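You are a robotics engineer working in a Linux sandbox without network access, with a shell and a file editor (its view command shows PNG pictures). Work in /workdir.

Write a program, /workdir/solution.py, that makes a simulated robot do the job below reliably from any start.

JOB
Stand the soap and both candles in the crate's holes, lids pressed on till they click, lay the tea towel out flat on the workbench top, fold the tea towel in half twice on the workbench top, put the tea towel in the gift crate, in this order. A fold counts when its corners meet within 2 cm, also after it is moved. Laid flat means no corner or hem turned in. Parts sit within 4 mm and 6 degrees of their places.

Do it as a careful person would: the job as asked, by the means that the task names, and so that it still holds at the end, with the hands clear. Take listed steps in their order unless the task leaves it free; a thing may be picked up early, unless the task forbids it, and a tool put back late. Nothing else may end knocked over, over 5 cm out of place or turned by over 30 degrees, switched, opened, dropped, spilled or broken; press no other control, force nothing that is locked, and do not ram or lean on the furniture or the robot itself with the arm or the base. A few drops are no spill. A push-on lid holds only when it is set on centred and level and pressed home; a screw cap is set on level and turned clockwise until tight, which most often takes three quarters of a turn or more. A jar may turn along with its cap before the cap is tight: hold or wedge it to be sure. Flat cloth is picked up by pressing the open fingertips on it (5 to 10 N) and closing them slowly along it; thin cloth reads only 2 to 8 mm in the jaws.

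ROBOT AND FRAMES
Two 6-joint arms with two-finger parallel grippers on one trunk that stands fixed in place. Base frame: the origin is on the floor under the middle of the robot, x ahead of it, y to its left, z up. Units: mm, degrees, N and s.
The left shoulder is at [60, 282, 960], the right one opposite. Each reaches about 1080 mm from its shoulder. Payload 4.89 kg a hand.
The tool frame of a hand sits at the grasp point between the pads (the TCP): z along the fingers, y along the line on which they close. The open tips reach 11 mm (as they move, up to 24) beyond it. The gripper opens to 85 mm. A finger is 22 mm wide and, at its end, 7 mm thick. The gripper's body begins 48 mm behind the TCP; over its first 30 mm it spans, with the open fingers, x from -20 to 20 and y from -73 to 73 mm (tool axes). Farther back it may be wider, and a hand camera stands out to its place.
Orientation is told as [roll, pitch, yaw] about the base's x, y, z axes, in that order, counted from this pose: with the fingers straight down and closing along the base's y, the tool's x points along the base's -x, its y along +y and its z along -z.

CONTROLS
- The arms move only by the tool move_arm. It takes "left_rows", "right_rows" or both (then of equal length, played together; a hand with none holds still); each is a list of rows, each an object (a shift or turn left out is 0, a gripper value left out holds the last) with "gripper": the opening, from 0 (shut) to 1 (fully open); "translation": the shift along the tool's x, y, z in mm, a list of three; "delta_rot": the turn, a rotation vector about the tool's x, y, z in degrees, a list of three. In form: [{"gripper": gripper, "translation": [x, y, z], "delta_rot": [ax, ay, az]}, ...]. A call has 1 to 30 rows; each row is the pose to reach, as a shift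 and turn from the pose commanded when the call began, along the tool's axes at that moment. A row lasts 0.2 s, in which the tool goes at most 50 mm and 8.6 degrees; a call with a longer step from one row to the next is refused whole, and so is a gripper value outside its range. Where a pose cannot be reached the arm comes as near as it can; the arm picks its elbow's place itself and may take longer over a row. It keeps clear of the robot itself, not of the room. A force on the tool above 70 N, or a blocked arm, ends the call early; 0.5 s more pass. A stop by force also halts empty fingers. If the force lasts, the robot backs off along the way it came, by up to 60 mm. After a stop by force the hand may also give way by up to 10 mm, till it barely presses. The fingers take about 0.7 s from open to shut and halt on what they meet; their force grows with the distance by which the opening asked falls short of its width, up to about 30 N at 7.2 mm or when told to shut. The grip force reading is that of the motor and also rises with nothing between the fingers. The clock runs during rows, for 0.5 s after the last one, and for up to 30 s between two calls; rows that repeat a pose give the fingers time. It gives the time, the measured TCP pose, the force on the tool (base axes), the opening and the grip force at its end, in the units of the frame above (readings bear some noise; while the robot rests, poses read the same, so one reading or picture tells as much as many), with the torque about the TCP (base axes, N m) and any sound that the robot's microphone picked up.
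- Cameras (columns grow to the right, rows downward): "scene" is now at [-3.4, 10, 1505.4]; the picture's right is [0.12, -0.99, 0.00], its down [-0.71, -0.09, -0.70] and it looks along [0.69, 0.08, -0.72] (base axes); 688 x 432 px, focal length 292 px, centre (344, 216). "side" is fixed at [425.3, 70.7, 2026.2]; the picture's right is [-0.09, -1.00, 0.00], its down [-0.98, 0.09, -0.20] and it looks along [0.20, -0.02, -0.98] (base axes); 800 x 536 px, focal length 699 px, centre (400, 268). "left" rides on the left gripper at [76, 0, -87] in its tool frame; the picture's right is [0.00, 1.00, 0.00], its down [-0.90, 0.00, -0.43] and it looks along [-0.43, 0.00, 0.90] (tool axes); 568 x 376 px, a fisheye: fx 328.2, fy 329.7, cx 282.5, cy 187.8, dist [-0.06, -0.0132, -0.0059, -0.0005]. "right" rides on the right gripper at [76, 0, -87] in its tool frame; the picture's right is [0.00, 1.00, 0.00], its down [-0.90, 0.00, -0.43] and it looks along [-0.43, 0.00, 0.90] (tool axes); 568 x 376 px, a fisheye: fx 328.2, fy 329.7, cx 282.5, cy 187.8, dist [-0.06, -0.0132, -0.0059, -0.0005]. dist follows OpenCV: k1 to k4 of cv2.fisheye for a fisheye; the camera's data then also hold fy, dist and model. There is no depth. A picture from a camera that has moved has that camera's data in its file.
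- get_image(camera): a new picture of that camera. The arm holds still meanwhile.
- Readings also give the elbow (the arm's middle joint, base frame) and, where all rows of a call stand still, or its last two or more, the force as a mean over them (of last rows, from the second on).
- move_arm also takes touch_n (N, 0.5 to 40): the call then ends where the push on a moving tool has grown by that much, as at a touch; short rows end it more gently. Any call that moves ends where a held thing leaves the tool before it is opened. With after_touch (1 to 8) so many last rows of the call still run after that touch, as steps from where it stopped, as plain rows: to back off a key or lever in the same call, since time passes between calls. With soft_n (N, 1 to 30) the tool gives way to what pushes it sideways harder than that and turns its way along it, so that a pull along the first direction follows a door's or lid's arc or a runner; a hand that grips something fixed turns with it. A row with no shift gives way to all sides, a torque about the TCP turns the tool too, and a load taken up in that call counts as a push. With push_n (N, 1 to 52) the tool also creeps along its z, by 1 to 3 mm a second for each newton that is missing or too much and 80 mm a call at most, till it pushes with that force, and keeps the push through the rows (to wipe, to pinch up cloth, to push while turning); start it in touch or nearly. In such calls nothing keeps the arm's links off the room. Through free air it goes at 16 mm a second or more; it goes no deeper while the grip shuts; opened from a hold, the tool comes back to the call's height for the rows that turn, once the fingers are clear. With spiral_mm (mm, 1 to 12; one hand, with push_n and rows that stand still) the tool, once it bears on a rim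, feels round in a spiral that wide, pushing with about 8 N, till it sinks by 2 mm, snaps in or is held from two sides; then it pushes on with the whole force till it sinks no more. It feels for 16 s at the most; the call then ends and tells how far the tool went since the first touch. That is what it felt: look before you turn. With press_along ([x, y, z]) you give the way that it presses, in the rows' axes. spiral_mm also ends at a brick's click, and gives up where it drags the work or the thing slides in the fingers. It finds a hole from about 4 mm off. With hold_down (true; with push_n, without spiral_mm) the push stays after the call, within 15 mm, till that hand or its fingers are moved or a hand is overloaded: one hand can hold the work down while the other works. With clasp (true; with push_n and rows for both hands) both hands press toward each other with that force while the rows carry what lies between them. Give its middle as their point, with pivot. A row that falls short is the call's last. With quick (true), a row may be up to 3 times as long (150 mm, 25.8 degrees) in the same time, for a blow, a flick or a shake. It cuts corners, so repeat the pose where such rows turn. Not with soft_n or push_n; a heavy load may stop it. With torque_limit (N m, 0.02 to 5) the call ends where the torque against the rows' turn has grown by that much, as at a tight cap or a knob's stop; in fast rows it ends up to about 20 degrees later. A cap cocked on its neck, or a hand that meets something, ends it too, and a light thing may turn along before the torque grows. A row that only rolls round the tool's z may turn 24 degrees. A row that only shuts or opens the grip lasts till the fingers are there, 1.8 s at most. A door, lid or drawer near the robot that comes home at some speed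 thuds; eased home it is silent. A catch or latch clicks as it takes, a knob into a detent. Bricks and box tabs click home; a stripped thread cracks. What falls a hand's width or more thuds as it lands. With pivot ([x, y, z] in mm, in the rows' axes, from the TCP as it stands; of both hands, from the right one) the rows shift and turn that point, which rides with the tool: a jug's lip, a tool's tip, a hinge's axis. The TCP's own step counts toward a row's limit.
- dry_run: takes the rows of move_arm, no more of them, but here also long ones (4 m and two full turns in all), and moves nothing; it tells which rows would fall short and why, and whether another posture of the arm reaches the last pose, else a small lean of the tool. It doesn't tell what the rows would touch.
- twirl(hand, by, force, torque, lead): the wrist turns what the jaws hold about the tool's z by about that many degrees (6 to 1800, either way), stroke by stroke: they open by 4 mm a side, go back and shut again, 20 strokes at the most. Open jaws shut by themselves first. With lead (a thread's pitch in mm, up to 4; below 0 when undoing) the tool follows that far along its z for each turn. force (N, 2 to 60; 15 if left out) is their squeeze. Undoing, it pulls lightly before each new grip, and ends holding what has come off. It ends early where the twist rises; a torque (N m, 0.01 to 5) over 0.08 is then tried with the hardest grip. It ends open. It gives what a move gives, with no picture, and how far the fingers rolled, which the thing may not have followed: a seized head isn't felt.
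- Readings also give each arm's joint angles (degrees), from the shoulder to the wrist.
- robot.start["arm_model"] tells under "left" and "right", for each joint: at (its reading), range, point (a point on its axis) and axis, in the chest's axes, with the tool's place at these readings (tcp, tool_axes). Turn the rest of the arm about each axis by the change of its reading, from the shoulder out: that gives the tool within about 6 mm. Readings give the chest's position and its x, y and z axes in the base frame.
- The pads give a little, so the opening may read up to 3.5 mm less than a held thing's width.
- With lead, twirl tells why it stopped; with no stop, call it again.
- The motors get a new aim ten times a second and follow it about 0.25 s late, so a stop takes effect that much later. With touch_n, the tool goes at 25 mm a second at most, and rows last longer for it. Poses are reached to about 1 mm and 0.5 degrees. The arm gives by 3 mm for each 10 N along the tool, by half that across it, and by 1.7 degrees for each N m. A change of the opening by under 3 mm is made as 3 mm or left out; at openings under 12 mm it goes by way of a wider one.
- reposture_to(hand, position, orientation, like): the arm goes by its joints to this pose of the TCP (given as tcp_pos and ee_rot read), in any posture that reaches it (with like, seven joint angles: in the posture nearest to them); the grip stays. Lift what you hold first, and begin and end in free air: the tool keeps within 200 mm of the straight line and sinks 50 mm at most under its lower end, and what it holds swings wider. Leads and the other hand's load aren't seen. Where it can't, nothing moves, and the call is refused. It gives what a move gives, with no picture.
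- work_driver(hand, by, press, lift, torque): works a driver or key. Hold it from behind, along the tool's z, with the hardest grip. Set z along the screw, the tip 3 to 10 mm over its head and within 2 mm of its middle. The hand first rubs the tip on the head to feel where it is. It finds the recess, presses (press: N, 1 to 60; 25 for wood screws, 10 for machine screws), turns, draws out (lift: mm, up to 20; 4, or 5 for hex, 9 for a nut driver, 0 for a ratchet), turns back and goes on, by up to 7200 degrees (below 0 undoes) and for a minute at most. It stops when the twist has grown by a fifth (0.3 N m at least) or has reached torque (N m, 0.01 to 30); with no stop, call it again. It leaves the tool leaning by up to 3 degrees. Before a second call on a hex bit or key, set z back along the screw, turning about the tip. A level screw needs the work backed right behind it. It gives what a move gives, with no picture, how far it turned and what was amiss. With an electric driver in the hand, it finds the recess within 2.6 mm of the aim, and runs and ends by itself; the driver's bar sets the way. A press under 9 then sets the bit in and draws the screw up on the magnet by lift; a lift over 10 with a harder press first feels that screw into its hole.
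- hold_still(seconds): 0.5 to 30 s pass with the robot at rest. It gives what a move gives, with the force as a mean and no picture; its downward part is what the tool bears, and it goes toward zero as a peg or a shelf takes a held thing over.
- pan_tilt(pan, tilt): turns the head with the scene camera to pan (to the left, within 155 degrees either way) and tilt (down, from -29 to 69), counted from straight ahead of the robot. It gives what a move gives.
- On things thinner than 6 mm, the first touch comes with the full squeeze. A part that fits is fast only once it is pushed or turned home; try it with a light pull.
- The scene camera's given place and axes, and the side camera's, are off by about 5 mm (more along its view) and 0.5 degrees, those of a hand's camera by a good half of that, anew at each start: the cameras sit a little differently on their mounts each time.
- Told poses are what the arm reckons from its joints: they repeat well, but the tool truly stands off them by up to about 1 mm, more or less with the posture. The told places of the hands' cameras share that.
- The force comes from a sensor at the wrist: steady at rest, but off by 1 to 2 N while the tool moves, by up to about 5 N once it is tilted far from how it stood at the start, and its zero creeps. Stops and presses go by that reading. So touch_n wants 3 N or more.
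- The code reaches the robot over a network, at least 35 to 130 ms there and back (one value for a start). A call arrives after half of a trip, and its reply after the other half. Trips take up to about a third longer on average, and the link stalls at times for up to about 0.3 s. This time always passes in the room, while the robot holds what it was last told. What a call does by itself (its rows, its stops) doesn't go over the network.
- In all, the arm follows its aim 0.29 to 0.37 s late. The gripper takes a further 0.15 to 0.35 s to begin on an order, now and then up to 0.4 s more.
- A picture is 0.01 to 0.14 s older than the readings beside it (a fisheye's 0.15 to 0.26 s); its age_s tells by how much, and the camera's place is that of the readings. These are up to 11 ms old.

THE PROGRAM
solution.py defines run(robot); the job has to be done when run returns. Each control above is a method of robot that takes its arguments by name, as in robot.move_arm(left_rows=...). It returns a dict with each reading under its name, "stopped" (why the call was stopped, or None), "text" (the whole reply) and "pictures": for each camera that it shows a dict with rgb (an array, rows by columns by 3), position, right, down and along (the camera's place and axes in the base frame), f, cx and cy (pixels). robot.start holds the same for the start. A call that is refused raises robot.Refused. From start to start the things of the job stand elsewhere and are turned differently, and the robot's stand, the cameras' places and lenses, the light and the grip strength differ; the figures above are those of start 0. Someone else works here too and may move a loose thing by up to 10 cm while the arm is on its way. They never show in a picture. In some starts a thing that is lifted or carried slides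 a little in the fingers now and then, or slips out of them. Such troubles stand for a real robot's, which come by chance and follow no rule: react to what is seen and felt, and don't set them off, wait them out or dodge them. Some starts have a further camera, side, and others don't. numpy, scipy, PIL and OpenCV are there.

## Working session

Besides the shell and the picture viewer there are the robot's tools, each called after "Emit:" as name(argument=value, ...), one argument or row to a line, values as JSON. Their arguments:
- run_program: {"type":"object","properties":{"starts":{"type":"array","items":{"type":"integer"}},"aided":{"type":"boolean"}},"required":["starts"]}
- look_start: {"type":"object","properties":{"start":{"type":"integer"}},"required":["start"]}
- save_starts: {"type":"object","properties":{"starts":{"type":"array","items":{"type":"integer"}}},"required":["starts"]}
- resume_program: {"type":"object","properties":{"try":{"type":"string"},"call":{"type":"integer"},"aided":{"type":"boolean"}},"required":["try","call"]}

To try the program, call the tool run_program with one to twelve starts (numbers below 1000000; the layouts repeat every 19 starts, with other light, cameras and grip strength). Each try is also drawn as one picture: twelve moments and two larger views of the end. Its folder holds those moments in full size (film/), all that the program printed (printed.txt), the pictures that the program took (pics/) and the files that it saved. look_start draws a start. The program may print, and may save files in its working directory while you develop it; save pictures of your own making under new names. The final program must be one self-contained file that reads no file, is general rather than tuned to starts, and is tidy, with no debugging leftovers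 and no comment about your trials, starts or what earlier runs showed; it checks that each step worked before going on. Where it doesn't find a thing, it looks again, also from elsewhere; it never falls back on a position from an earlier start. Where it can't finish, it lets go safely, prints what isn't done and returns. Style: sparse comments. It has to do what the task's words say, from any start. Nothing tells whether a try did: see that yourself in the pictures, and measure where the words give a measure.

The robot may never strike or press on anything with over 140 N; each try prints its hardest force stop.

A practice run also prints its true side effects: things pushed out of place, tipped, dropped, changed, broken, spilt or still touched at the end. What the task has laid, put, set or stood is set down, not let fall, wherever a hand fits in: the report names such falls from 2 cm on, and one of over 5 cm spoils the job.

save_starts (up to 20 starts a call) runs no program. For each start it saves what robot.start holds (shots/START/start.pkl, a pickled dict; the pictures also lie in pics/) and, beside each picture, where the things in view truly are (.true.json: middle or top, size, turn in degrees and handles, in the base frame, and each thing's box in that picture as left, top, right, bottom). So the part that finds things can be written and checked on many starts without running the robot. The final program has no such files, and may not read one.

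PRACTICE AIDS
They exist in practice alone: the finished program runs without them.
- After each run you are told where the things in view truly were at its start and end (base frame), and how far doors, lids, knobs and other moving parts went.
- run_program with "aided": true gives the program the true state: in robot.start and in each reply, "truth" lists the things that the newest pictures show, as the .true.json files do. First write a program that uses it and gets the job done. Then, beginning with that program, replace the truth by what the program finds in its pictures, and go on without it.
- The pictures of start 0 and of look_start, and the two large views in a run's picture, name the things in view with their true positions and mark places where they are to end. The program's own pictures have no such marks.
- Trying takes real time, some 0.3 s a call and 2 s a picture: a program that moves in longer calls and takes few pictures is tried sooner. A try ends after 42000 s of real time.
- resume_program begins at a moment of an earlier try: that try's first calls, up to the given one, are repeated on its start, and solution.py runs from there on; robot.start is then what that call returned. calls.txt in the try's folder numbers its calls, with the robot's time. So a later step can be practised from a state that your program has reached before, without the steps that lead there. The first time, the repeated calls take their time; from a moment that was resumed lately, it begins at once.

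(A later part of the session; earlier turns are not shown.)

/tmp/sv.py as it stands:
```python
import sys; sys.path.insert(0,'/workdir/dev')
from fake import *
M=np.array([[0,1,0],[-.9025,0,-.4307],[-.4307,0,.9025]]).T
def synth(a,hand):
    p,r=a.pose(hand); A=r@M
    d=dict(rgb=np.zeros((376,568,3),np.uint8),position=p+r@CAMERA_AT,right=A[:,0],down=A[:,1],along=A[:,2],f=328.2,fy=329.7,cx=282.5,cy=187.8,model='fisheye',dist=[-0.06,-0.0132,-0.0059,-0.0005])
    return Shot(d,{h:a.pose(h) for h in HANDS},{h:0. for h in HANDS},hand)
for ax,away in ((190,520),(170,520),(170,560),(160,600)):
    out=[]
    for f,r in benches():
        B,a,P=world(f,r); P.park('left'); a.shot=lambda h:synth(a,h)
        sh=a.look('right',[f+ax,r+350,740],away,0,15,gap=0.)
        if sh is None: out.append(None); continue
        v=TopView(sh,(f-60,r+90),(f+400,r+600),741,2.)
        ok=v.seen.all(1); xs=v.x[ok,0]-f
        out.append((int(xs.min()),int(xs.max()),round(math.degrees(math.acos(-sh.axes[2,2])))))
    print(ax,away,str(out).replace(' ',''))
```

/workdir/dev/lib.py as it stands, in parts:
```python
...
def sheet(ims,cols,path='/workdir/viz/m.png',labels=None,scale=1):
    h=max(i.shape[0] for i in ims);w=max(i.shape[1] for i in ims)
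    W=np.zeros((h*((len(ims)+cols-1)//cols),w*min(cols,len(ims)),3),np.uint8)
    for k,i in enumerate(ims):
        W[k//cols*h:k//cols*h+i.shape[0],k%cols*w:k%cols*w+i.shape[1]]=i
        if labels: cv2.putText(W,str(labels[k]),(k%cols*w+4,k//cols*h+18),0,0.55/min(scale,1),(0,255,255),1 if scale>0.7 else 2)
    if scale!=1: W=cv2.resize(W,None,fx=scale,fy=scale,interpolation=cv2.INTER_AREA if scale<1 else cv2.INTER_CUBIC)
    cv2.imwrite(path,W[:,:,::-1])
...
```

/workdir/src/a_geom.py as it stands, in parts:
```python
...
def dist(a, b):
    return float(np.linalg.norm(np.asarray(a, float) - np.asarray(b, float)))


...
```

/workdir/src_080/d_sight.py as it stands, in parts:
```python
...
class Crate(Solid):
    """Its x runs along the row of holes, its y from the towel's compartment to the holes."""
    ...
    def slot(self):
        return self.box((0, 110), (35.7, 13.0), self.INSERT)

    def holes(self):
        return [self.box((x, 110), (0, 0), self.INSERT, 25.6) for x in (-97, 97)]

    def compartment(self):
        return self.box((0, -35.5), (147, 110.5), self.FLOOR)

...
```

Emit:
run_program(
  starts=[152,153,154,155,156,157,158,159,160,161,162,163],
)

```text
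start 152: the program ran to its end; ended at 735 s after 316 calls; force stops 0; side effects: none; picture: runs/080_start152/film.png
truly, at the start (base frame, mm): green potted candle middle [751.0, 101.0, 770.0], turned 78.0 degrees; green potted candle middle [788.0, 281.0, 770.0], turned 78.0 degrees; purple soap bar middle [796.0, 186.0, 770.0], turned 86.0 degrees; wooden candle lid middle [850.0, 103.0, 756.0], turned 78.0 degrees; wooden candle lid middle [879.0, 240.0, 756.0], turned 78.0 degrees; tea towel middle [767.0, -413.0, 762.0], its own corners [[737.0, -435.0, 741.0], [875.0, -393.0, 741.0], [761.0, -353.0, 772.0], [607.0, -426.0, 741.0]], 18% lying open; workbench top top [798.0, 60.0, 740.0], turned -90.0 degrees; gift crate top [815.0, 182.0, 746.0], turned 78.0 degrees; gift crate middle [781.0, 189.0, 756.0], turned 78.0 degrees; candle pyramid leaflet middle [1001.0, 280.0, 991.0], turned -90.0 degrees
truly, at the end (base frame, mm): green potted candle middle [651.0, 113.0, 770.0], turned 92.0 degrees; green potted candle middle [686.0, 304.0, 770.0], turned 79.0 degrees; purple soap bar middle [667.0, 208.0, 770.0], turned 79.0 degrees; wooden candle lid middle [651.0, 113.0, 797.0], turned 82.0 degrees; wooden candle lid middle [686.0, 304.0, 797.0], turned 80.0 degrees; tea towel middle [801.0, 179.0, 749.0], its own corners [[742.0, 304.0, 747.0], [753.0, 307.0, 747.0], [754.0, 300.0, 755.0], [741.0, 303.0, 750.0]], 27% lying open; workbench top top [798.0, 60.0, 740.0], turned -90.0 degrees; gift crate top [811.0, 181.0, 746.0], turned 79.0 degrees; gift crate middle [777.0, 188.0, 756.0], turned 79.0 degrees

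start 153: the program ran to its end; ended at 1111 s after 435 calls; force stops 0; side effects: none; picture: runs/080_start153/film.png
truly, at the start (base frame, mm): green potted candle middle [827.0, 402.0, 770.0], turned -171.0 degrees; green potted candle middle [645.0, 372.0, 770.0], turned -171.0 degrees; purple soap bar middle [732.0, 413.0, 770.0], turned -163.0 degrees; wooden candle lid middle [789.0, 494.0, 756.0], turned -171.0 degrees; wooden candle lid middle [651.0, 471.0, 756.0], turned -171.0 degrees; tea towel middle [760.0, -271.0, 762.0], its own corners [[745.0, -306.0, 741.0], [870.0, -232.0, 741.0], [740.0, -204.0, 763.0], [595.0, -306.0, 741.0]], 19% lying open; workbench top top [748.0, 210.0, 740.0], turned -90.0 degrees; gift crate top [728.0, 433.0, 746.0], turned -171.0 degrees; candle pyramid leaflet middle [951.0, 430.0, 991.0], turned -90.0 degrees; ribbon rack leaflet middle [951.0, -10.0, 991.0], turned -90.0 degrees; gift crate middle [734.0, 399.0, 756.0], turned -171.0 degrees
truly, at the end (base frame, mm): green potted candle middle [848.0, 298.0, 770.0], turned -171.0 degrees; green potted candle middle [657.0, 268.0, 770.0], turned -171.0 degrees; purple soap bar middle [752.0, 283.0, 770.0], turned -171.0 degrees; wooden candle lid middle [848.0, 298.0, 797.0], turned -172.0 degrees; wooden candle lid middle [657.0, 268.0, 797.0], turned -172.0 degrees; tea towel middle [729.0, 432.0, 749.0], its own corners [[824.0, 526.0, 749.0], [827.0, 516.0, 752.0], [826.0, 523.0, 747.0], [827.0, 526.0, 749.0]], 26% lying open; workbench top top [748.0, 210.0, 740.0], turned -90.0 degrees; gift crate top [729.0, 427.0, 746.0], turned -171.0 degrees; paint bottle middle [572.0, -536.0, 739.0], turned -163.0 degrees

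start 154: the program ran to its end; ended at 684 s after 286 calls; force stops 0; side effects: none; picture: runs/080_start154/film.png
truly, at the start (base frame, mm): green potted candle middle [537.0, 231.0, 770.0], turned -14.0 degrees; green potted candle middle [715.0, 188.0, 770.0], turned -14.0 degrees; purple soap bar middle [620.0, 183.0, 770.0], turned -6.0 degrees; wooden candle lid middle [535.0, 132.0, 756.0], turned -14.0 degrees; wooden candle lid middle [671.0, 99.0, 756.0], turned -14.0 degrees; tea towel middle [647.0, -420.0, 765.0], its own corners [[623.0, -433.0, 741.0], [760.0, -403.0, 741.0], [636.0, -349.0, 777.0], [479.0, -421.0, 741.0]], 18% lying open; workbench top top [648.0, 10.0, 740.0], turned -90.0 degrees; gift crate top [615.0, 164.0, 746.0], turned -14.0 degrees; candle pyramid leaflet middle [851.0, 230.0, 991.0], turned -90.0 degrees; ribbon rack leaflet middle [851.0, -210.0, 991.0], turned -90.0 degrees; gift crate middle [623.0, 198.0, 756.0], turned -14.0 degrees; yellow baby t-shirt middle [678.0, 500.0, 763.0], its own corners (two of the hem, then the upper outer ends) [[734.0, 451.0, 775.0], [582.0, 450.0, 742.0], [664.0, 596.0, 741.0], [753.0, 468.0, 767.0]], the middle of its top edge [745.0, 455.0, 742.0], 25% lying open
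truly, at the end (base frame, mm): green potted candle middle [554.0, 328.0, 770.0], turned -13.0 degrees; green potted candle middle [744.0, 283.0, 770.0], turned -13.0 degrees; purple soap bar middle [649.0, 305.0, 770.0], turned -13.0 degrees; wooden candle lid middle [554.0, 328.0, 797.0], turned -13.0 degrees; wooden candle lid middle [744.0, 283.0, 798.0], turned -14.0 degrees; tea towel middle [615.0, 159.0, 749.0], its own corners [[487.0, 112.0, 748.0], [488.0, 119.0, 747.0], [493.0, 114.0, 753.0], [488.0, 110.0, 749.0]], 26% lying open; workbench top top [648.0, 10.0, 740.0], turned -90.0 degrees; gift crate top [615.0, 163.0, 746.0], turned -13.0 degrees; gift crate middle [623.0, 197.0, 756.0], turned -13.0 degrees

start 155: the program ran to its end; ended at 1106 s after 447 calls; force stops 0; side effects: none; picture: runs/080_start155/film.png
truly, at the start (base frame, mm): green potted candle middle [681.0, 288.0, 770.0], turned -99.0 degrees; green potted candle middle [653.0, 106.0, 770.0], turned -99.0 degrees; purple soap bar middle [640.0, 201.0, 770.0], turned -91.0 degrees; wooden candle lid middle [582.0, 281.0, 756.0], turned -99.0 degrees; wooden candle lid middle [561.0, 142.0, 756.0], turned -99.0 degrees; tea towel middle [733.0, -318.0, 764.0], its own corners [[703.0, -338.0, 741.0], [844.0, -315.0, 741.0], [755.0, -257.0, 764.0], [578.0, -306.0, 741.0]], 18% lying open; workbench top top [698.0, 110.0, 740.0], turned -90.0 degrees; gift crate top [620.0, 204.0, 746.0], turned -99.0 degrees; candle pyramid leaflet middle [901.0, 330.0, 991.0], turned -90.0 degrees; gift crate middle [655.0, 199.0, 756.0], turned -99.0 degrees; ribbon rack leaflet middle [901.0, -110.0, 991.0], turned -90.0 degrees
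truly, at the end (base frame, mm): green potted candle middle [781.0, 281.0, 770.0], turned -99.0 degrees; green potted candle middle [757.0, 89.0, 770.0], turned -99.0 degrees; purple soap bar middle [769.0, 185.0, 770.0], turned -97.0 degrees; wooden candle lid middle [781.0, 281.0, 798.0], turned -99.0 degrees; wooden candle lid middle [757.0, 89.0, 797.0], turned -99.0 degrees; tea towel middle [628.0, 205.0, 750.0], its own corners [[563.0, 320.0, 753.0], [556.0, 322.0, 751.0], [562.0, 326.0, 751.0], [568.0, 328.0, 747.0]], 26% lying open; workbench top top [698.0, 110.0, 740.0], turned -90.0 degrees; gift crate top [624.0, 203.0, 746.0], turned -97.0 degrees

start 156: the program ran to its end; ended at 866 s after 340 calls; force stops 0; side effects: none; picture: runs/080_start156/film.png
truly, at the start (base frame, mm): green potted candle middle [698.0, 239.0, 770.0], turned 87.0 degrees; green potted candle middle [710.0, 423.0, 770.0], turned 87.0 degrees; purple soap bar middle [731.0, 329.0, 770.0], turned 95.0 degrees; wooden candle lid middle [797.0, 255.0, 756.0], turned 87.0 degrees; wooden candle lid middle [805.0, 395.0, 756.0], turned 87.0 degrees; tea towel middle [789.0, -335.0, 765.0], its own corners [[757.0, -355.0, 741.0], [900.0, -317.0, 741.0], [785.0, -273.0, 769.0], [633.0, -347.0, 741.0]], 18% lying open; workbench top top [748.0, 110.0, 740.0], turned -90.0 degrees; gift crate top [751.0, 328.0, 746.0], turned 87.0 degrees; candle pyramid leaflet middle [951.0, 330.0, 991.0], turned -90.0 degrees; gift crate middle [716.0, 330.0, 756.0], turned 87.0 degrees; yellow baby t-shirt middle [778.0, 600.0, 763.0], its own corners (two of the hem, then the upper outer ends) [[834.0, 552.0, 775.0], [682.0, 550.0, 742.0], [764.0, 696.0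, 741.0], [853.0, 569.0, 767.0]], the middle of its top edge [844.0, 555.0, 742.0], 25% lying open; ribbon rack leaflet middle [951.0, -110.0, 991.0], turned -90.0 degrees
truly, at the end (base frame, mm): green potted candle middle [600.0, 240.0, 770.0], turned 85.0 degrees; green potted candle middle [612.0, 434.0, 770.0], turned 86.0 degrees; purple soap bar middle [606.0, 337.0, 770.0], turned 86.0 degrees; wooden candle lid middle [600.0, 240.0, 797.0], turned 86.0 degrees; wooden candle lid middle [612.0, 434.0, 797.0], turned 86.0 degrees; tea towel middle [748.0, 327.0, 750.0], its own corners [[682.0, 438.0, 753.0], [668.0, 443.0, 755.0], [682.0, 444.0, 750.0], [684.0, 444.0, 747.0]], 26% lying open; workbench top top [748.0, 110.0, 740.0], turned -90.0 degrees; gift crate top [751.0, 328.0, 746.0], turned 87.0 degrees; gift crate middle [716.0, 330.0, 756.0], turned 87.0 degrees

start 157: the program ran to its end; ended at 747 s after 310 calls; force stops 0; side effects: none; picture: runs/080_start157/film.png
truly, at the start (base frame, mm): green potted candle middle [796.0, 195.0, 770.0], turned -173.0 degrees; green potted candle middle [613.0, 172.0, 770.0], turned -173.0 degrees; purple soap bar middle [701.0, 211.0, 770.0], turned -165.0 degrees; wooden candle lid middle [762.0, 289.0, 756.0], turned -173.0 degrees; wooden candle lid middle [623.0, 271.0, 756.0], turned -173.0 degrees; tea towel middle [722.0, -316.0, 763.0], its own corners [[709.0, -343.0, 741.0], [834.0, -271.0, 741.0], [691.0, -258.0, 777.0], [585.0, -374.0, 741.0]], 18% lying open; workbench top top [748.0, 110.0, 740.0], turned -90.0 degrees; gift crate top [699.0, 230.0, 746.0], turned -173.0 degrees; gift crate middle [703.0, 196.0, 756.0], turned -173.0 degrees;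 ribbon rack leaflet middle [951.0, -110.0, 991.0], turned -90.0 degrees
truly, at the end (base frame, mm): green potted candle middle [814.0, 104.0, 770.0], turned -171.0 degrees; green potted candle middle [621.0, 79.0, 770.0], turned -173.0 degrees; purple soap bar middle [718.0, 91.0, 770.0], turned -172.0 degrees; wooden candle lid middle [814.0, 104.0, 798.0], turned -173.0 degrees; wooden candle lid middle [621.0, 79.0, 797.0], turned -172.0 degrees; tea towel middle [699.0, 232.0, 749.0], its own corners [[793.0, 333.0, 747.0], [798.0, 322.0, 747.0], [793.0, 323.0, 753.0], [791.0, 334.0, 748.0]], 26% lying open; workbench top top [748.0, 110.0, 740.0], turned -90.0 degrees; gift crate top [698.0, 235.0, 746.0], turned -172.0 degrees

start 158: the program ran to its end; ended at 729 s after 299 calls; force stops 0; side effects: none; picture: runs/080_start158/film.png
truly, at the start (base frame, mm): green potted candle middle [622.0, 235.0, 770.0], turned 91.0 degrees; green potted candle middle [619.0, 419.0, 770.0], turned 91.0 degrees; purple soap bar middle [647.0, 327.0, 770.0], turned 99.0 degrees; wooden candle lid middle [718.0, 258.0, 756.0], turned 91.0 degrees; wooden candle lid middle [716.0, 398.0, 756.0], turned 91.0 degrees; tea towel middle [619.0, -313.0, 764.0], its own corners [[618.0, -351.0, 741.0], [710.0, -240.0, 741.0], [589.0, -252.0, 757.0], [481.0, -411.0, 741.0]], 19% lying open; workbench top top [648.0, 160.0, 740.0], turned -90.0 degrees; gift crate top [667.0, 327.0, 746.0], turned 91.0 degrees; ribbon rack leaflet middle [851.0, -60.0, 991.0], turned -90.0 degrees; gift crate middle [632.0, 327.0, 756.0], turned 91.0 degrees; candle pyramid leaflet middle [851.0, 380.0, 991.0], turned -90.0 degrees
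truly, at the end (base frame, mm): green potted candle middle [524.0, 231.0, 770.0], turned 91.0 degrees; green potted candle middle [522.0, 426.0, 770.0], turned 90.0 degrees; purple soap bar middle [523.0, 328.0, 770.0], turned 91.0 degrees; wooden candle lid middle [524.0, 231.0, 797.0], turned 91.0 degrees; wooden candle lid middle [522.0, 426.0, 797.0], turned 91.0 degrees; tea towel middle [669.0, 329.0, 750.0], its own corners [[592.0, 434.0, 755.0], [578.0, 435.0, 751.0], [591.0, 439.0, 753.0], [592.0, 441.0, 747.0]], 26% lying open; workbench top top [648.0, 160.0, 740.0], turned -90.0 degrees; gift crate top [668.0, 329.0, 746.0], turned 91.0 degrees; gift crate middle [633.0, 329.0, 756.0], turned 91.0 degrees

start 159: the program ran to its end; ended at 1207 s after 486 calls; force stops 0; side effects: none; picture: runs/080_start159/film.png
truly, at the start (base frame, mm): green potted candle middle [622.0, 49.0, 770.0], turned 88.0 degrees; green potted candle middle [628.0, 232.0, 770.0], turned 88.0 degrees; purple soap bar middle [652.0, 139.0, 770.0], turned 96.0 degrees; wooden candle lid middle [719.0, 67.0, 756.0], turned 88.0 degrees; wooden candle lid middle [725.0, 207.0, 756.0], turned 88.0 degrees; tea towel middle [622.0, -366.0, 764.0], its own corners [[595.0, -389.0, 741.0], [740.0, -345.0, 741.0], [620.0, -302.0, 776.0], [466.0, -385.0, 741.0]], 18% lying open; workbench top top [648.0, 60.0, 740.0], turned -90.0 degrees; gift crate top [672.0, 139.0, 746.0], turned 88.0 degrees; candle pyramid leaflet middle [851.0, 280.0, 991.0], turned -90.0 degrees; gift crate middle [637.0, 140.0, 756.0], turned 88.0 degrees; yellow baby t-shirt middle [678.0, 550.0, 763.0], its own corners (two of the hem, then the upper outer ends) [[734.0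, 502.0, 775.0], [582.0, 500.0, 742.0], [664.0, 646.0, 741.0], [753.0, 519.0, 767.0]], the middle of its top edge [744.0, 505.0, 742.0], 25% lying open; ribbon rack leaflet middle [851.0, -160.0, 991.0], turned -90.0 degrees
truly, at the end (base frame, mm): green potted candle middle [523.0, 46.0, 770.0], turned 88.0 degrees; green potted candle middle [528.0, 241.0, 770.0], turned 88.0 degrees; purple soap bar middle [524.0, 143.0, 770.0], turned 89.0 degrees; wooden candle lid middle [523.0, 46.0, 797.0], turned 88.0 degrees; wooden candle lid middle [528.0, 241.0, 797.0], turned 89.0 degrees; tea towel middle [669.0, 137.0, 749.0], its own corners [[583.0, 244.0, 747.0], [596.0, 250.0, 747.0], [599.0, 248.0, 752.0], [584.0, 246.0, 752.0]], 27% lying open; workbench top top [648.0, 60.0, 740.0], turned -90.0 degrees; gift crate top [670.0, 140.0, 746.0], turned 88.0 degrees

start 160: the program ran to its end; ended at 749 s after 305 calls; force stops 0; side effects: none; picture: runs/080_start160/film.png
truly, at the start (base frame, mm): green potted candle middle [639.0, 136.0, 770.0], turned 31.0 degrees; green potted candle middle [797.0, 230.0, 770.0], turned 31.0 degrees; purple soap bar middle [732.0, 160.0, 770.0], turned 39.0 degrees; wooden candle lid middle [708.0, 64.0, 756.0], turned 31.0 degrees; wooden candle lid middle [828.0, 136.0, 756.0], turned 31.0 degrees; tea towel middle [735.0, -319.0, 765.0], its own corners [[729.0, -353.0, 741.0], [817.0, -234.0, 741.0], [690.0, -274.0, 768.0], [614.0, -427.0, 741.0]], 19% lying open; workbench top top [748.0, 110.0, 740.0], turned -90.0 degrees; gift crate top [742.0, 143.0, 746.0], turned 31.0 degrees; candle pyramid leaflet middle [951.0, 330.0, 991.0], turned -90.0 degrees; ribbon rack leaflet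 middle [951.0, -110.0, 991.0], turned -90.0 degrees; gift crate middle [724.0, 173.0, 756.0], turned 31.0 degrees
truly, at the end (base frame, mm): green potted candle middle [583.0, 218.0, 770.0], turned 30.0 degrees; green potted candle middle [749.0, 318.0, 770.0], turned 31.0 degrees; purple soap bar middle [666.0, 268.0, 770.0], turned 31.0 degrees; wooden candle lid middle [583.0, 218.0, 797.0], turned 31.0 degrees; wooden candle lid middle [749.0, 318.0, 797.0], turned 31.0 degrees; tea towel middle [737.0, 154.0, 749.0], its own corners [[791.0, 281.0, 748.0], [790.0, 280.0, 747.0], [791.0, 274.0, 752.0], [793.0, 281.0, 750.0]], 26% lying open; workbench top top [748.0, 110.0, 740.0], turned -90.0 degrees; gift crate top [740.0, 143.0, 746.0], turned 31.0 degrees

start 161: the program ran to its end; ended at 707 s after 292 calls; force stops 0; side effects: none; picture: runs/080_start161/film.png
truly, at the start (base frame, mm): green potted candle middle [597.0, 252.0, 770.0], turned -5.0 degrees; green potted candle middle [780.0, 235.0, 770.0], turned -5.0 degrees; purple soap bar middle [686.0, 217.0, 770.0], turned 3.0 degrees; wooden candle lid middle [610.0, 153.0, 756.0], turned -5.0 degrees; wooden candle lid middle [749.0, 141.0, 756.0], turned -5.0 degrees; tea towel middle [668.0, -346.0, 764.0], its own corners [[649.0, -375.0, 741.0], [758.0, -276.0, 741.0], [639.0, -283.0, 761.0], [532.0, -430.0, 741.0]], 18% lying open; workbench top top [698.0, 110.0, 740.0], turned -90.0 degrees; gift crate top [684.0, 197.0, 746.0], turned -5.0 degrees; candle pyramid leaflet middle [901.0, 330.0, 991.0], turned -90.0 degrees; ribbon rack leaflet middle [901.0, -110.0, 991.0], turned -90.0 degrees; gift crate middle [687.0, 232.0, 756.0], turned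 -5.0 degrees; yellow baby t-shirt middle [728.0, 600.0, 763.0], its own corners (two of the hem, then the upper outer ends) [[784.0, 551.0, 775.0], [632.0, 550.0, 742.0], [714.0, 696.0, 741.0], [803.0, 568.0, 767.0]], the middle of its top edge [795.0, 555.0, 742.0], 25% lying open
truly, at the end (base frame, mm): green potted candle middle [597.0, 351.0, 770.0], turned -5.0 degrees; green potted candle middle [791.0, 336.0, 770.0], turned -4.0 degrees; purple soap bar middle [694.0, 344.0, 770.0], turned -4.0 degrees; wooden candle lid middle [597.0, 351.0, 797.0], turned -4.0 degrees; wooden candle lid middle [791.0, 336.0, 797.0], turned -5.0 degrees; tea towel middle [681.0, 191.0, 749.0], its own corners [[560.0, 122.0, 748.0], [563.0, 127.0, 747.0], [561.0, 127.0, 753.0], [558.0, 122.0, 750.0]], 26% lying open; workbench top top [698.0, 110.0, 740.0], turned -90.0 degrees; gift crate top [682.0, 198.0, 746.0], turned -4.0 degrees

start 162: the program ran to its end; ended at 2764 s after 1061 calls; force stops 0; side effects: none; picture: runs/080_start162/film.png
truly, at the start (base frame, mm): green potted candle middle [617.0, 412.0, 770.0], turned -90.0 degrees; green potted candle middle [617.0, 228.0, 770.0], turned -90.0 degrees; purple soap bar middle [590.0, 320.0, 770.0], turned -82.0 degrees; wooden candle lid middle [520.0, 390.0, 756.0], turned -90.0 degrees; wooden candle lid middle [520.0, 250.0, 756.0], turned -90.0 degrees; tea towel middle [657.0, -373.0, 764.0], its own corners [[639.0, -407.0, 741.0], [756.0, -323.0, 741.0], [637.0, -308.0, 762.0], [514.0, -433.0, 741.0]], 18% lying open; workbench top top [648.0, 110.0, 740.0], turned -90.0 degrees; gift crate top [570.0, 320.0, 746.0], turned -90.0 degrees; candle pyramid leaflet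 middle [851.0, 330.0, 991.0], turned -90.0 degrees; gift crate middle [605.0, 320.0, 756.0], turned -90.0 degrees; yellow baby t-shirt middle [678.0, 600.0, 763.0], its own corners (two of the hem, then the upper outer ends) [[734.0, 552.0, 775.0], [582.0, 550.0, 742.0], [664.0, 696.0, 741.0], [753.0, 569.0, 767.0]], the middle of its top edge [744.0, 555.0, 742.0], 25% lying open; ribbon rack leaflet middle [851.0, -110.0, 991.0], turned -90.0 degrees
truly, at the end (base frame, mm): green potted candle middle [714.0, 417.0, 770.0], turned -90.0 degrees; green potted candle middle [716.0, 223.0, 770.0], turned -89.0 degrees; purple soap bar middle [715.0, 320.0, 770.0], turned -90.0 degrees; wooden candle lid middle [714.0, 417.0, 797.0], turned -90.0 degrees; wooden candle lid middle [716.0, 223.0, 797.0], turned -82.0 degrees; tea towel middle [563.0, 319.0, 750.0], its own corners [[484.0, 430.0, 747.0], [491.0, 430.0, 747.0], [487.0, 430.0, 754.0], [482.0, 430.0, 752.0]], 26% lying open; workbench top top [648.0, 110.0, 740.0], turned -90.0 degrees; gift crate top [569.0, 320.0, 746.0], turned -90.0 degrees; gift crate middle [604.0, 320.0, 756.0], turned -90.0 degrees

start 163: the program ran to its end; ended at 901 s after 372 calls; force stops 0; side effects: none; picture: runs/080_start163/film.png
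truly, at the start (base frame, mm): green potted candle middle [662.0, 321.0, 770.0], turned 78.0 degrees; green potted candle middle [701.0, 501.0, 770.0], turned 78.0 degrees; purple soap bar middle [708.0, 406.0, 770.0], turned 86.0 degrees; wooden candle lid middle [761.0, 322.0, 756.0], turned 78.0 degrees; wooden candle lid middle [791.0, 459.0, 756.0], turned 78.0 degrees; tea towel middle [721.0, -302.0, 763.0], its own corners [[704.0, -325.0, 741.0], [829.0, -252.0, 741.0], [686.0, -243.0, 775.0], [571.0, -351.0, 741.0]], 19% lying open; workbench top top [698.0, 210.0, 740.0], turned -90.0 degrees; gift crate top [727.0, 401.0, 746.0], turned 78.0 degrees; candle pyramid leaflet middle [901.0, 430.0, 991.0], turned -90.0 degrees; ribbon rack leaflet middle [901.0, -10.0, 991.0], turned -90.0 degrees; gift crate middle [693.0, 409.0, 756.0], turned 78.0 degrees; yellow baby t-shirt middle [728.0, 700.0, 763.0], its own corners (two of the hem, then the upper outer ends) [[784.0, 651.0, 775.0], [632.0, 650.0, 742.0], [714.0, 796.0, 741.0], [803.0, 668.0, 767.0]], the middle of its top edge [795.0, 655.0, 742.0], 25% lying open
truly, at the end (base frame, mm): green potted candle middle [565.0, 339.0, 770.0], turned 78.0 degrees; green potted candle middle [606.0, 528.0, 770.0], turned 77.0 degrees; purple soap bar middle [586.0, 433.0, 770.0], turned 77.0 degrees; wooden candle lid middle [565.0, 339.0, 797.0], turned 78.0 degrees; wooden candle lid middle [606.0, 528.0, 797.0], turned 78.0 degrees; tea towel middle [731.0, 405.0, 750.0], its own corners [[679.0, 531.0, 747.0], [677.0, 529.0, 748.0], [677.0, 530.0, 750.0], [679.0, 528.0, 754.0]], 26% lying open; workbench top top [698.0, 210.0, 740.0], turned -90.0 degrees; gift crate top [728.0, 402.0, 746.0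], turned 78.0 degrees; gift crate middle [694.0, 409.0, 756.0], turned 78.0 degrees; paint bottle middle [522.0, -536.0, 739.0], turned -163.0 degrees
```

```bash
cd /workdir; export PYTHONPATH=dev:$PYTHONPATH; cat runs/080_*/printed.txt | head; grep -n "def holes" -A14 src/d_sight.py; python3 - <<'EOF'
from lib import *
D={152:([[742,304,747],[753,307,747],[754,300,755],[741,303,750]],[(651,113),(686,304),(667,208)],79,(811,181,79),(815,182,78)),
153:([[824,526,749],[827,516,752],[826,523,747],[827,526,749]],[(848,298),(657,268),(752,283)],-171,(729,427,-171),(728,433,-171)),
154:([[487,112,748],[488,119,747],[493,114,753],[488,110,749]],[(554,328),(744,283),(649,305)],-13,(615,163,-13),(615,164,-14)),
155:([[563,320,753],[556,322,751],[562,326,751],[568,328,747]],[(781,281),(757,89),(769,185)],-97,(624,203,-97),(620,204,-99)),
156:([[682,438,753],[668,443,755],[682,444,750],[684,444,747]],[(600,240),(612,434),(606,337)],86,(751,328,87),(751,328,87)),
157:([[793,333,747],[798,322,747],[793,323,753],[791,334,748]],[(814,104),(621,79),(718,91)],-172,(698,235,-172),(699,230,-173)),
158:([[592,434,755],[578,435,751],[591,439,753],[592,441,747]],[(524,231),(522,426),(523,328)],91,(668,329,91),(667,327,91)),
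159:([[583,244,747],[596,250,747],[599,248,752],[584,246,752]],[(523,46),(528,241),(524,143)],89,(670,140,88),(672,139,88)),
160:([[791,281,748],[790,280,747],[791,274,752],[793,281,750]],[(583,218),(749,318),(666,268)],31,(740,143,31),(742,143,31)),
161:([[560,122,748],[563,127,747],[561,127,753],[558,122,750]],[(597,351),(791,336),(694,344)],-4,(682,198,-4),(684,197,-5)),
162:([[484,430,747],[491,430,747],[487,430,754],[482,430,752]],[(714,417),(716,223),(715,320)],-90,(569,320,-90),(570,320,-90)),
163:([[679,531,747],[677,529,748],[677,530,750],[679,528,754]],[(565,339),(606,528),(586,433)],77,(728,402,78),(727,401,78))}
for s,(c,parts,sy,e,b) in D.items():
    off=Crate((0,0),e[2]).compartment().xy; cr=Crate(np.array(e[:2])-off,e[2])
    seats=[h.xy for h in cr.holes()]+[cr.slot().xy]
    print(s,'corners %.1f'%max(dist(p,q) for p in c for q in c),'parts',[round(min(dist(p,x) for x in seats),1) for p in parts],'soap turn',sy-e[2],'crate moved %.0f'%dist(e[:2],b[:2]),e[2]-b[2])
ims=[]
n=lambda f:int(f.split('/')[-1].split('_')[0])
for s in D:
    f=sorted(glob.glob('runs/080_start%d/pics/*left.png'%s),key=n)[-1]
    ims.append(cv2.imread(f)[:,:,::-1])
sheet(ims,4,labels=list(D),scale=0.85)
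EOF
cat dev/sv.py
```

```text
113:    def holes(self):
114-        return [self.box((x, 110), (0, 0), self.INSERT, 25.6) for x in (-97, 97)]
115-
116-    def compartment(self):
117-        return self.box((0, -35.5), (147, 110.5), self.FLOOR)
118-
119-    def walls(self):
120-        return ([self.box((x, 0), (3, 152), self.RIM) for x in (-150, 150)]
121-                + [self.box((0, y), (153, 3), self.RIM) for y in (-149, 149)]
122-                + [self.box((0, 110.5), (147, 35.5), self.INSERT)])
123-
124-    def level(self, xy, kind):
125-        """The height of what a loose part would lie on there."""
126-        if kind == "lid" and min(hole.beside(xy) for hole in self.holes()) < 0:
127-            return self.FLOOR + 48
152 corners 15.0 parts [1.4, 0.7, 1.4] soap turn 0 crate moved 4 1
153 corners 10.9 parts [0.6, 1.1, 0.4] soap turn 0 crate moved 6 0
154 corners 9.3 parts [1.6, 1.8, 1.3] soap turn 0 crate moved 1 1
155 corners 14.0 parts [0.9, 0.4, 0.6] soap turn 0 crate moved 4 2
156 corners 17.9 parts [1.4, 2.0, 1.4] soap turn -1 crate moved 0 0
157 corners 13.9 parts [0.5, 2.0, 0.3] soap turn 0 crate moved 5 1
158 corners 15.7 parts [1.5, 2.8, 1.6] soap turn 0 crate moved 2 0
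159 corners 17.2 parts [2.8, 1.0, 2.2] soap turn 1 crate moved 2 0
160 corners 8.1 parts [1.1, 0.9, 1.0] soap turn 0 crate moved 2 0
161 corners 7.7 parts [1.9, 2.1, 2.0] soap turn 0 crate moved 2 1
162 corners 10.3 parts [0.5, 1.5, 0.5] soap turn 0 crate moved 1 0
163 corners 7.6 parts [1.7, 0.9, 0.8] soap turn -1 crate moved 1 0
from lib import *
# survey pictures of a clean run
r,s=sys.argv[1].split(':'); d='/workdir/runs/%s_start%s'%(r,s); B=true_bench(int(s))
n=lambda f:int(f.split('/')[-1].split('_')[0])
ims=[];lab=[]
for f in sorted(glob.glob(d+'/pics/*.png'),key=n):
    c=json.load(open(f.replace('.png','.json')))
    if n(f)<60: continue
    if 'right' in f and c['position'][2]>1130 and c['along'][2]<-0.9:
        ims.append(cv2.resize(cv2.imread(f)[:290,40:528,::-1],None,fx=.38,fy=.38,interpolation=cv2.INTER_AREA)); lab.append(n(f))
    if 'scene' in f:
        ims.append(cv2.resize(cv2.imread(f)[60:330,190:640,::-1],(185,110),interpolation=cv2.INTER_AREA)); lab.append(n(f))
print(len(ims)); sheet(ims,10,path=sys.argv[2],labels=lab)
```

View /workdir/viz/m.png

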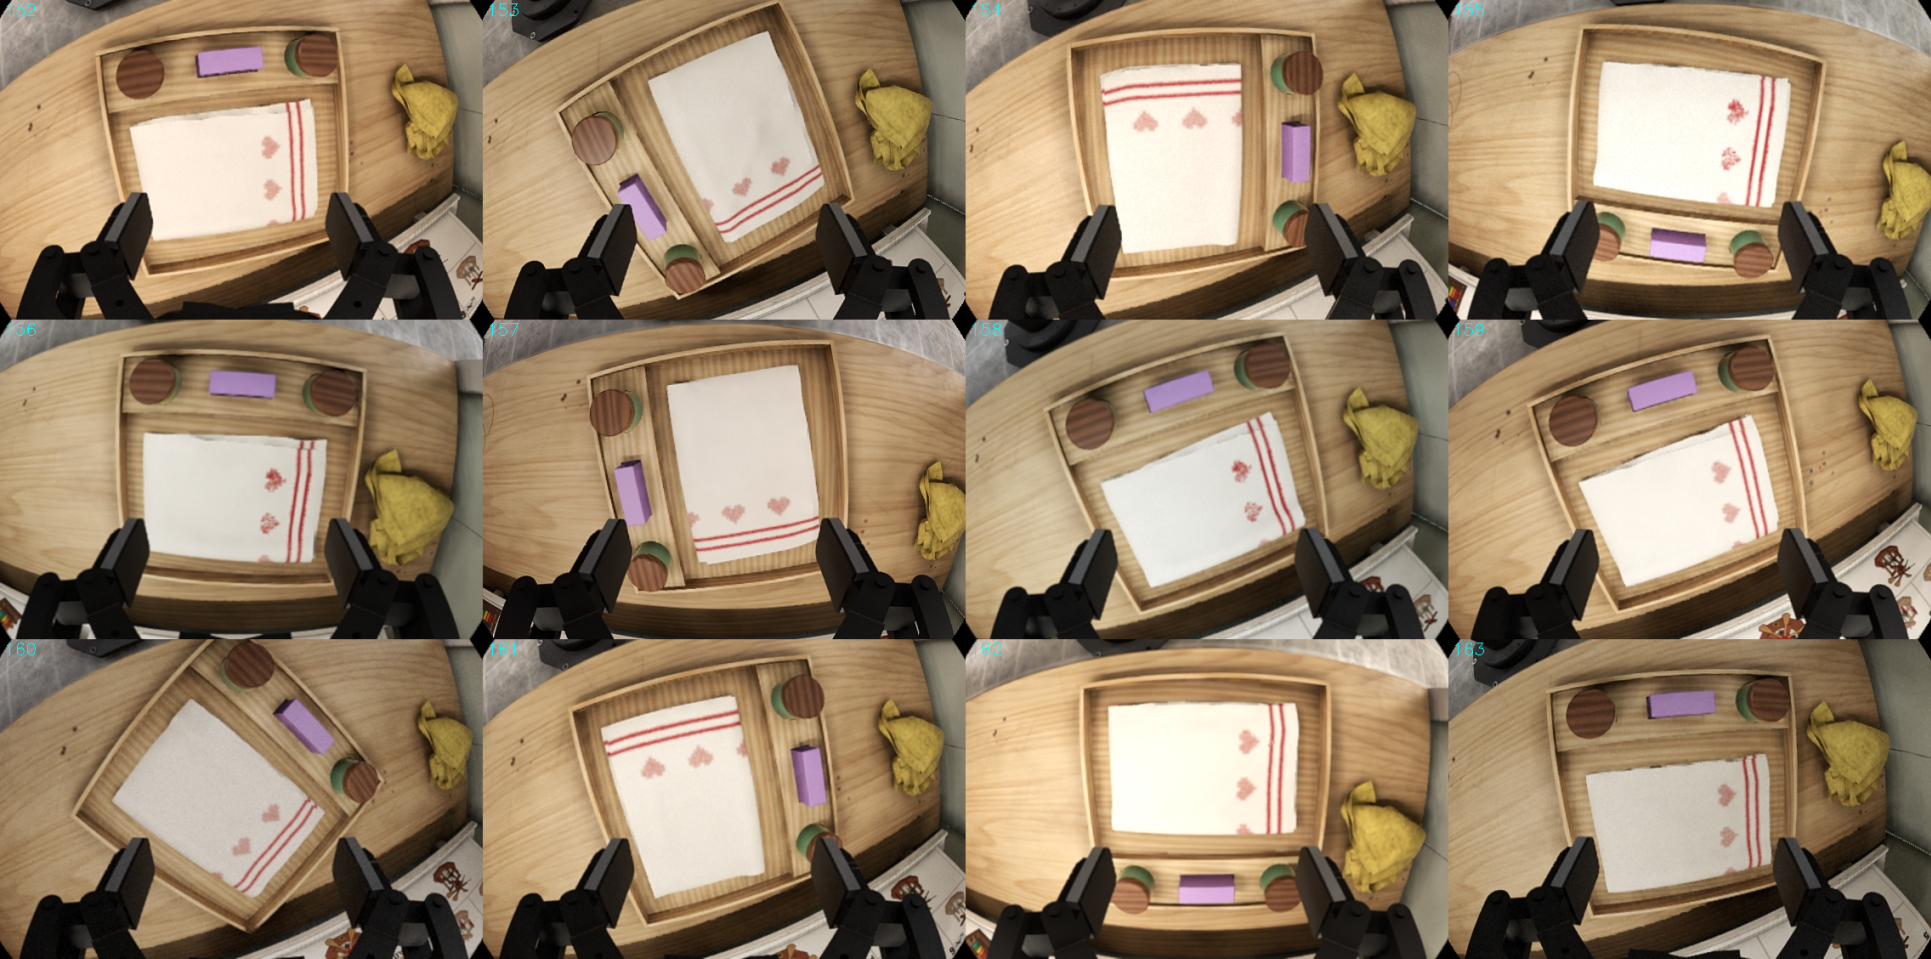

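```bash
cd /workdir; export PYTHONPATH=dev:$PYTHONPATH; for s in $(seq 152 163); do python3 dev/sv.py 080:$s /tmp/sv$s.png >/dev/null & done; wait; python3 - <<'EOF'
import cv2,numpy as np
def stack(ss,out):
    ims=[]
    for s in ss:
        im=cv2.imread('/tmp/sv%d.png'%s); W=np.zeros((im.shape[0]+4,1900,3),np.uint8); W[:im.shape[0],50:50+im.shape[1]]=im
        cv2.putText(W,str(s),(2,40),0,0.7,(255,255,255),2); ims.append(W)
    cv2.imwrite(out,np.vstack(ims)); print(np.vstack(ims).shape)
stack([162,159,155,153],'viz/m.png'); stack([152,154,156,157,158,160,161,163],'viz/m2.png')
EOF
```

```text
(1446, 1900, 3)
(1682, 1900, 3)
```

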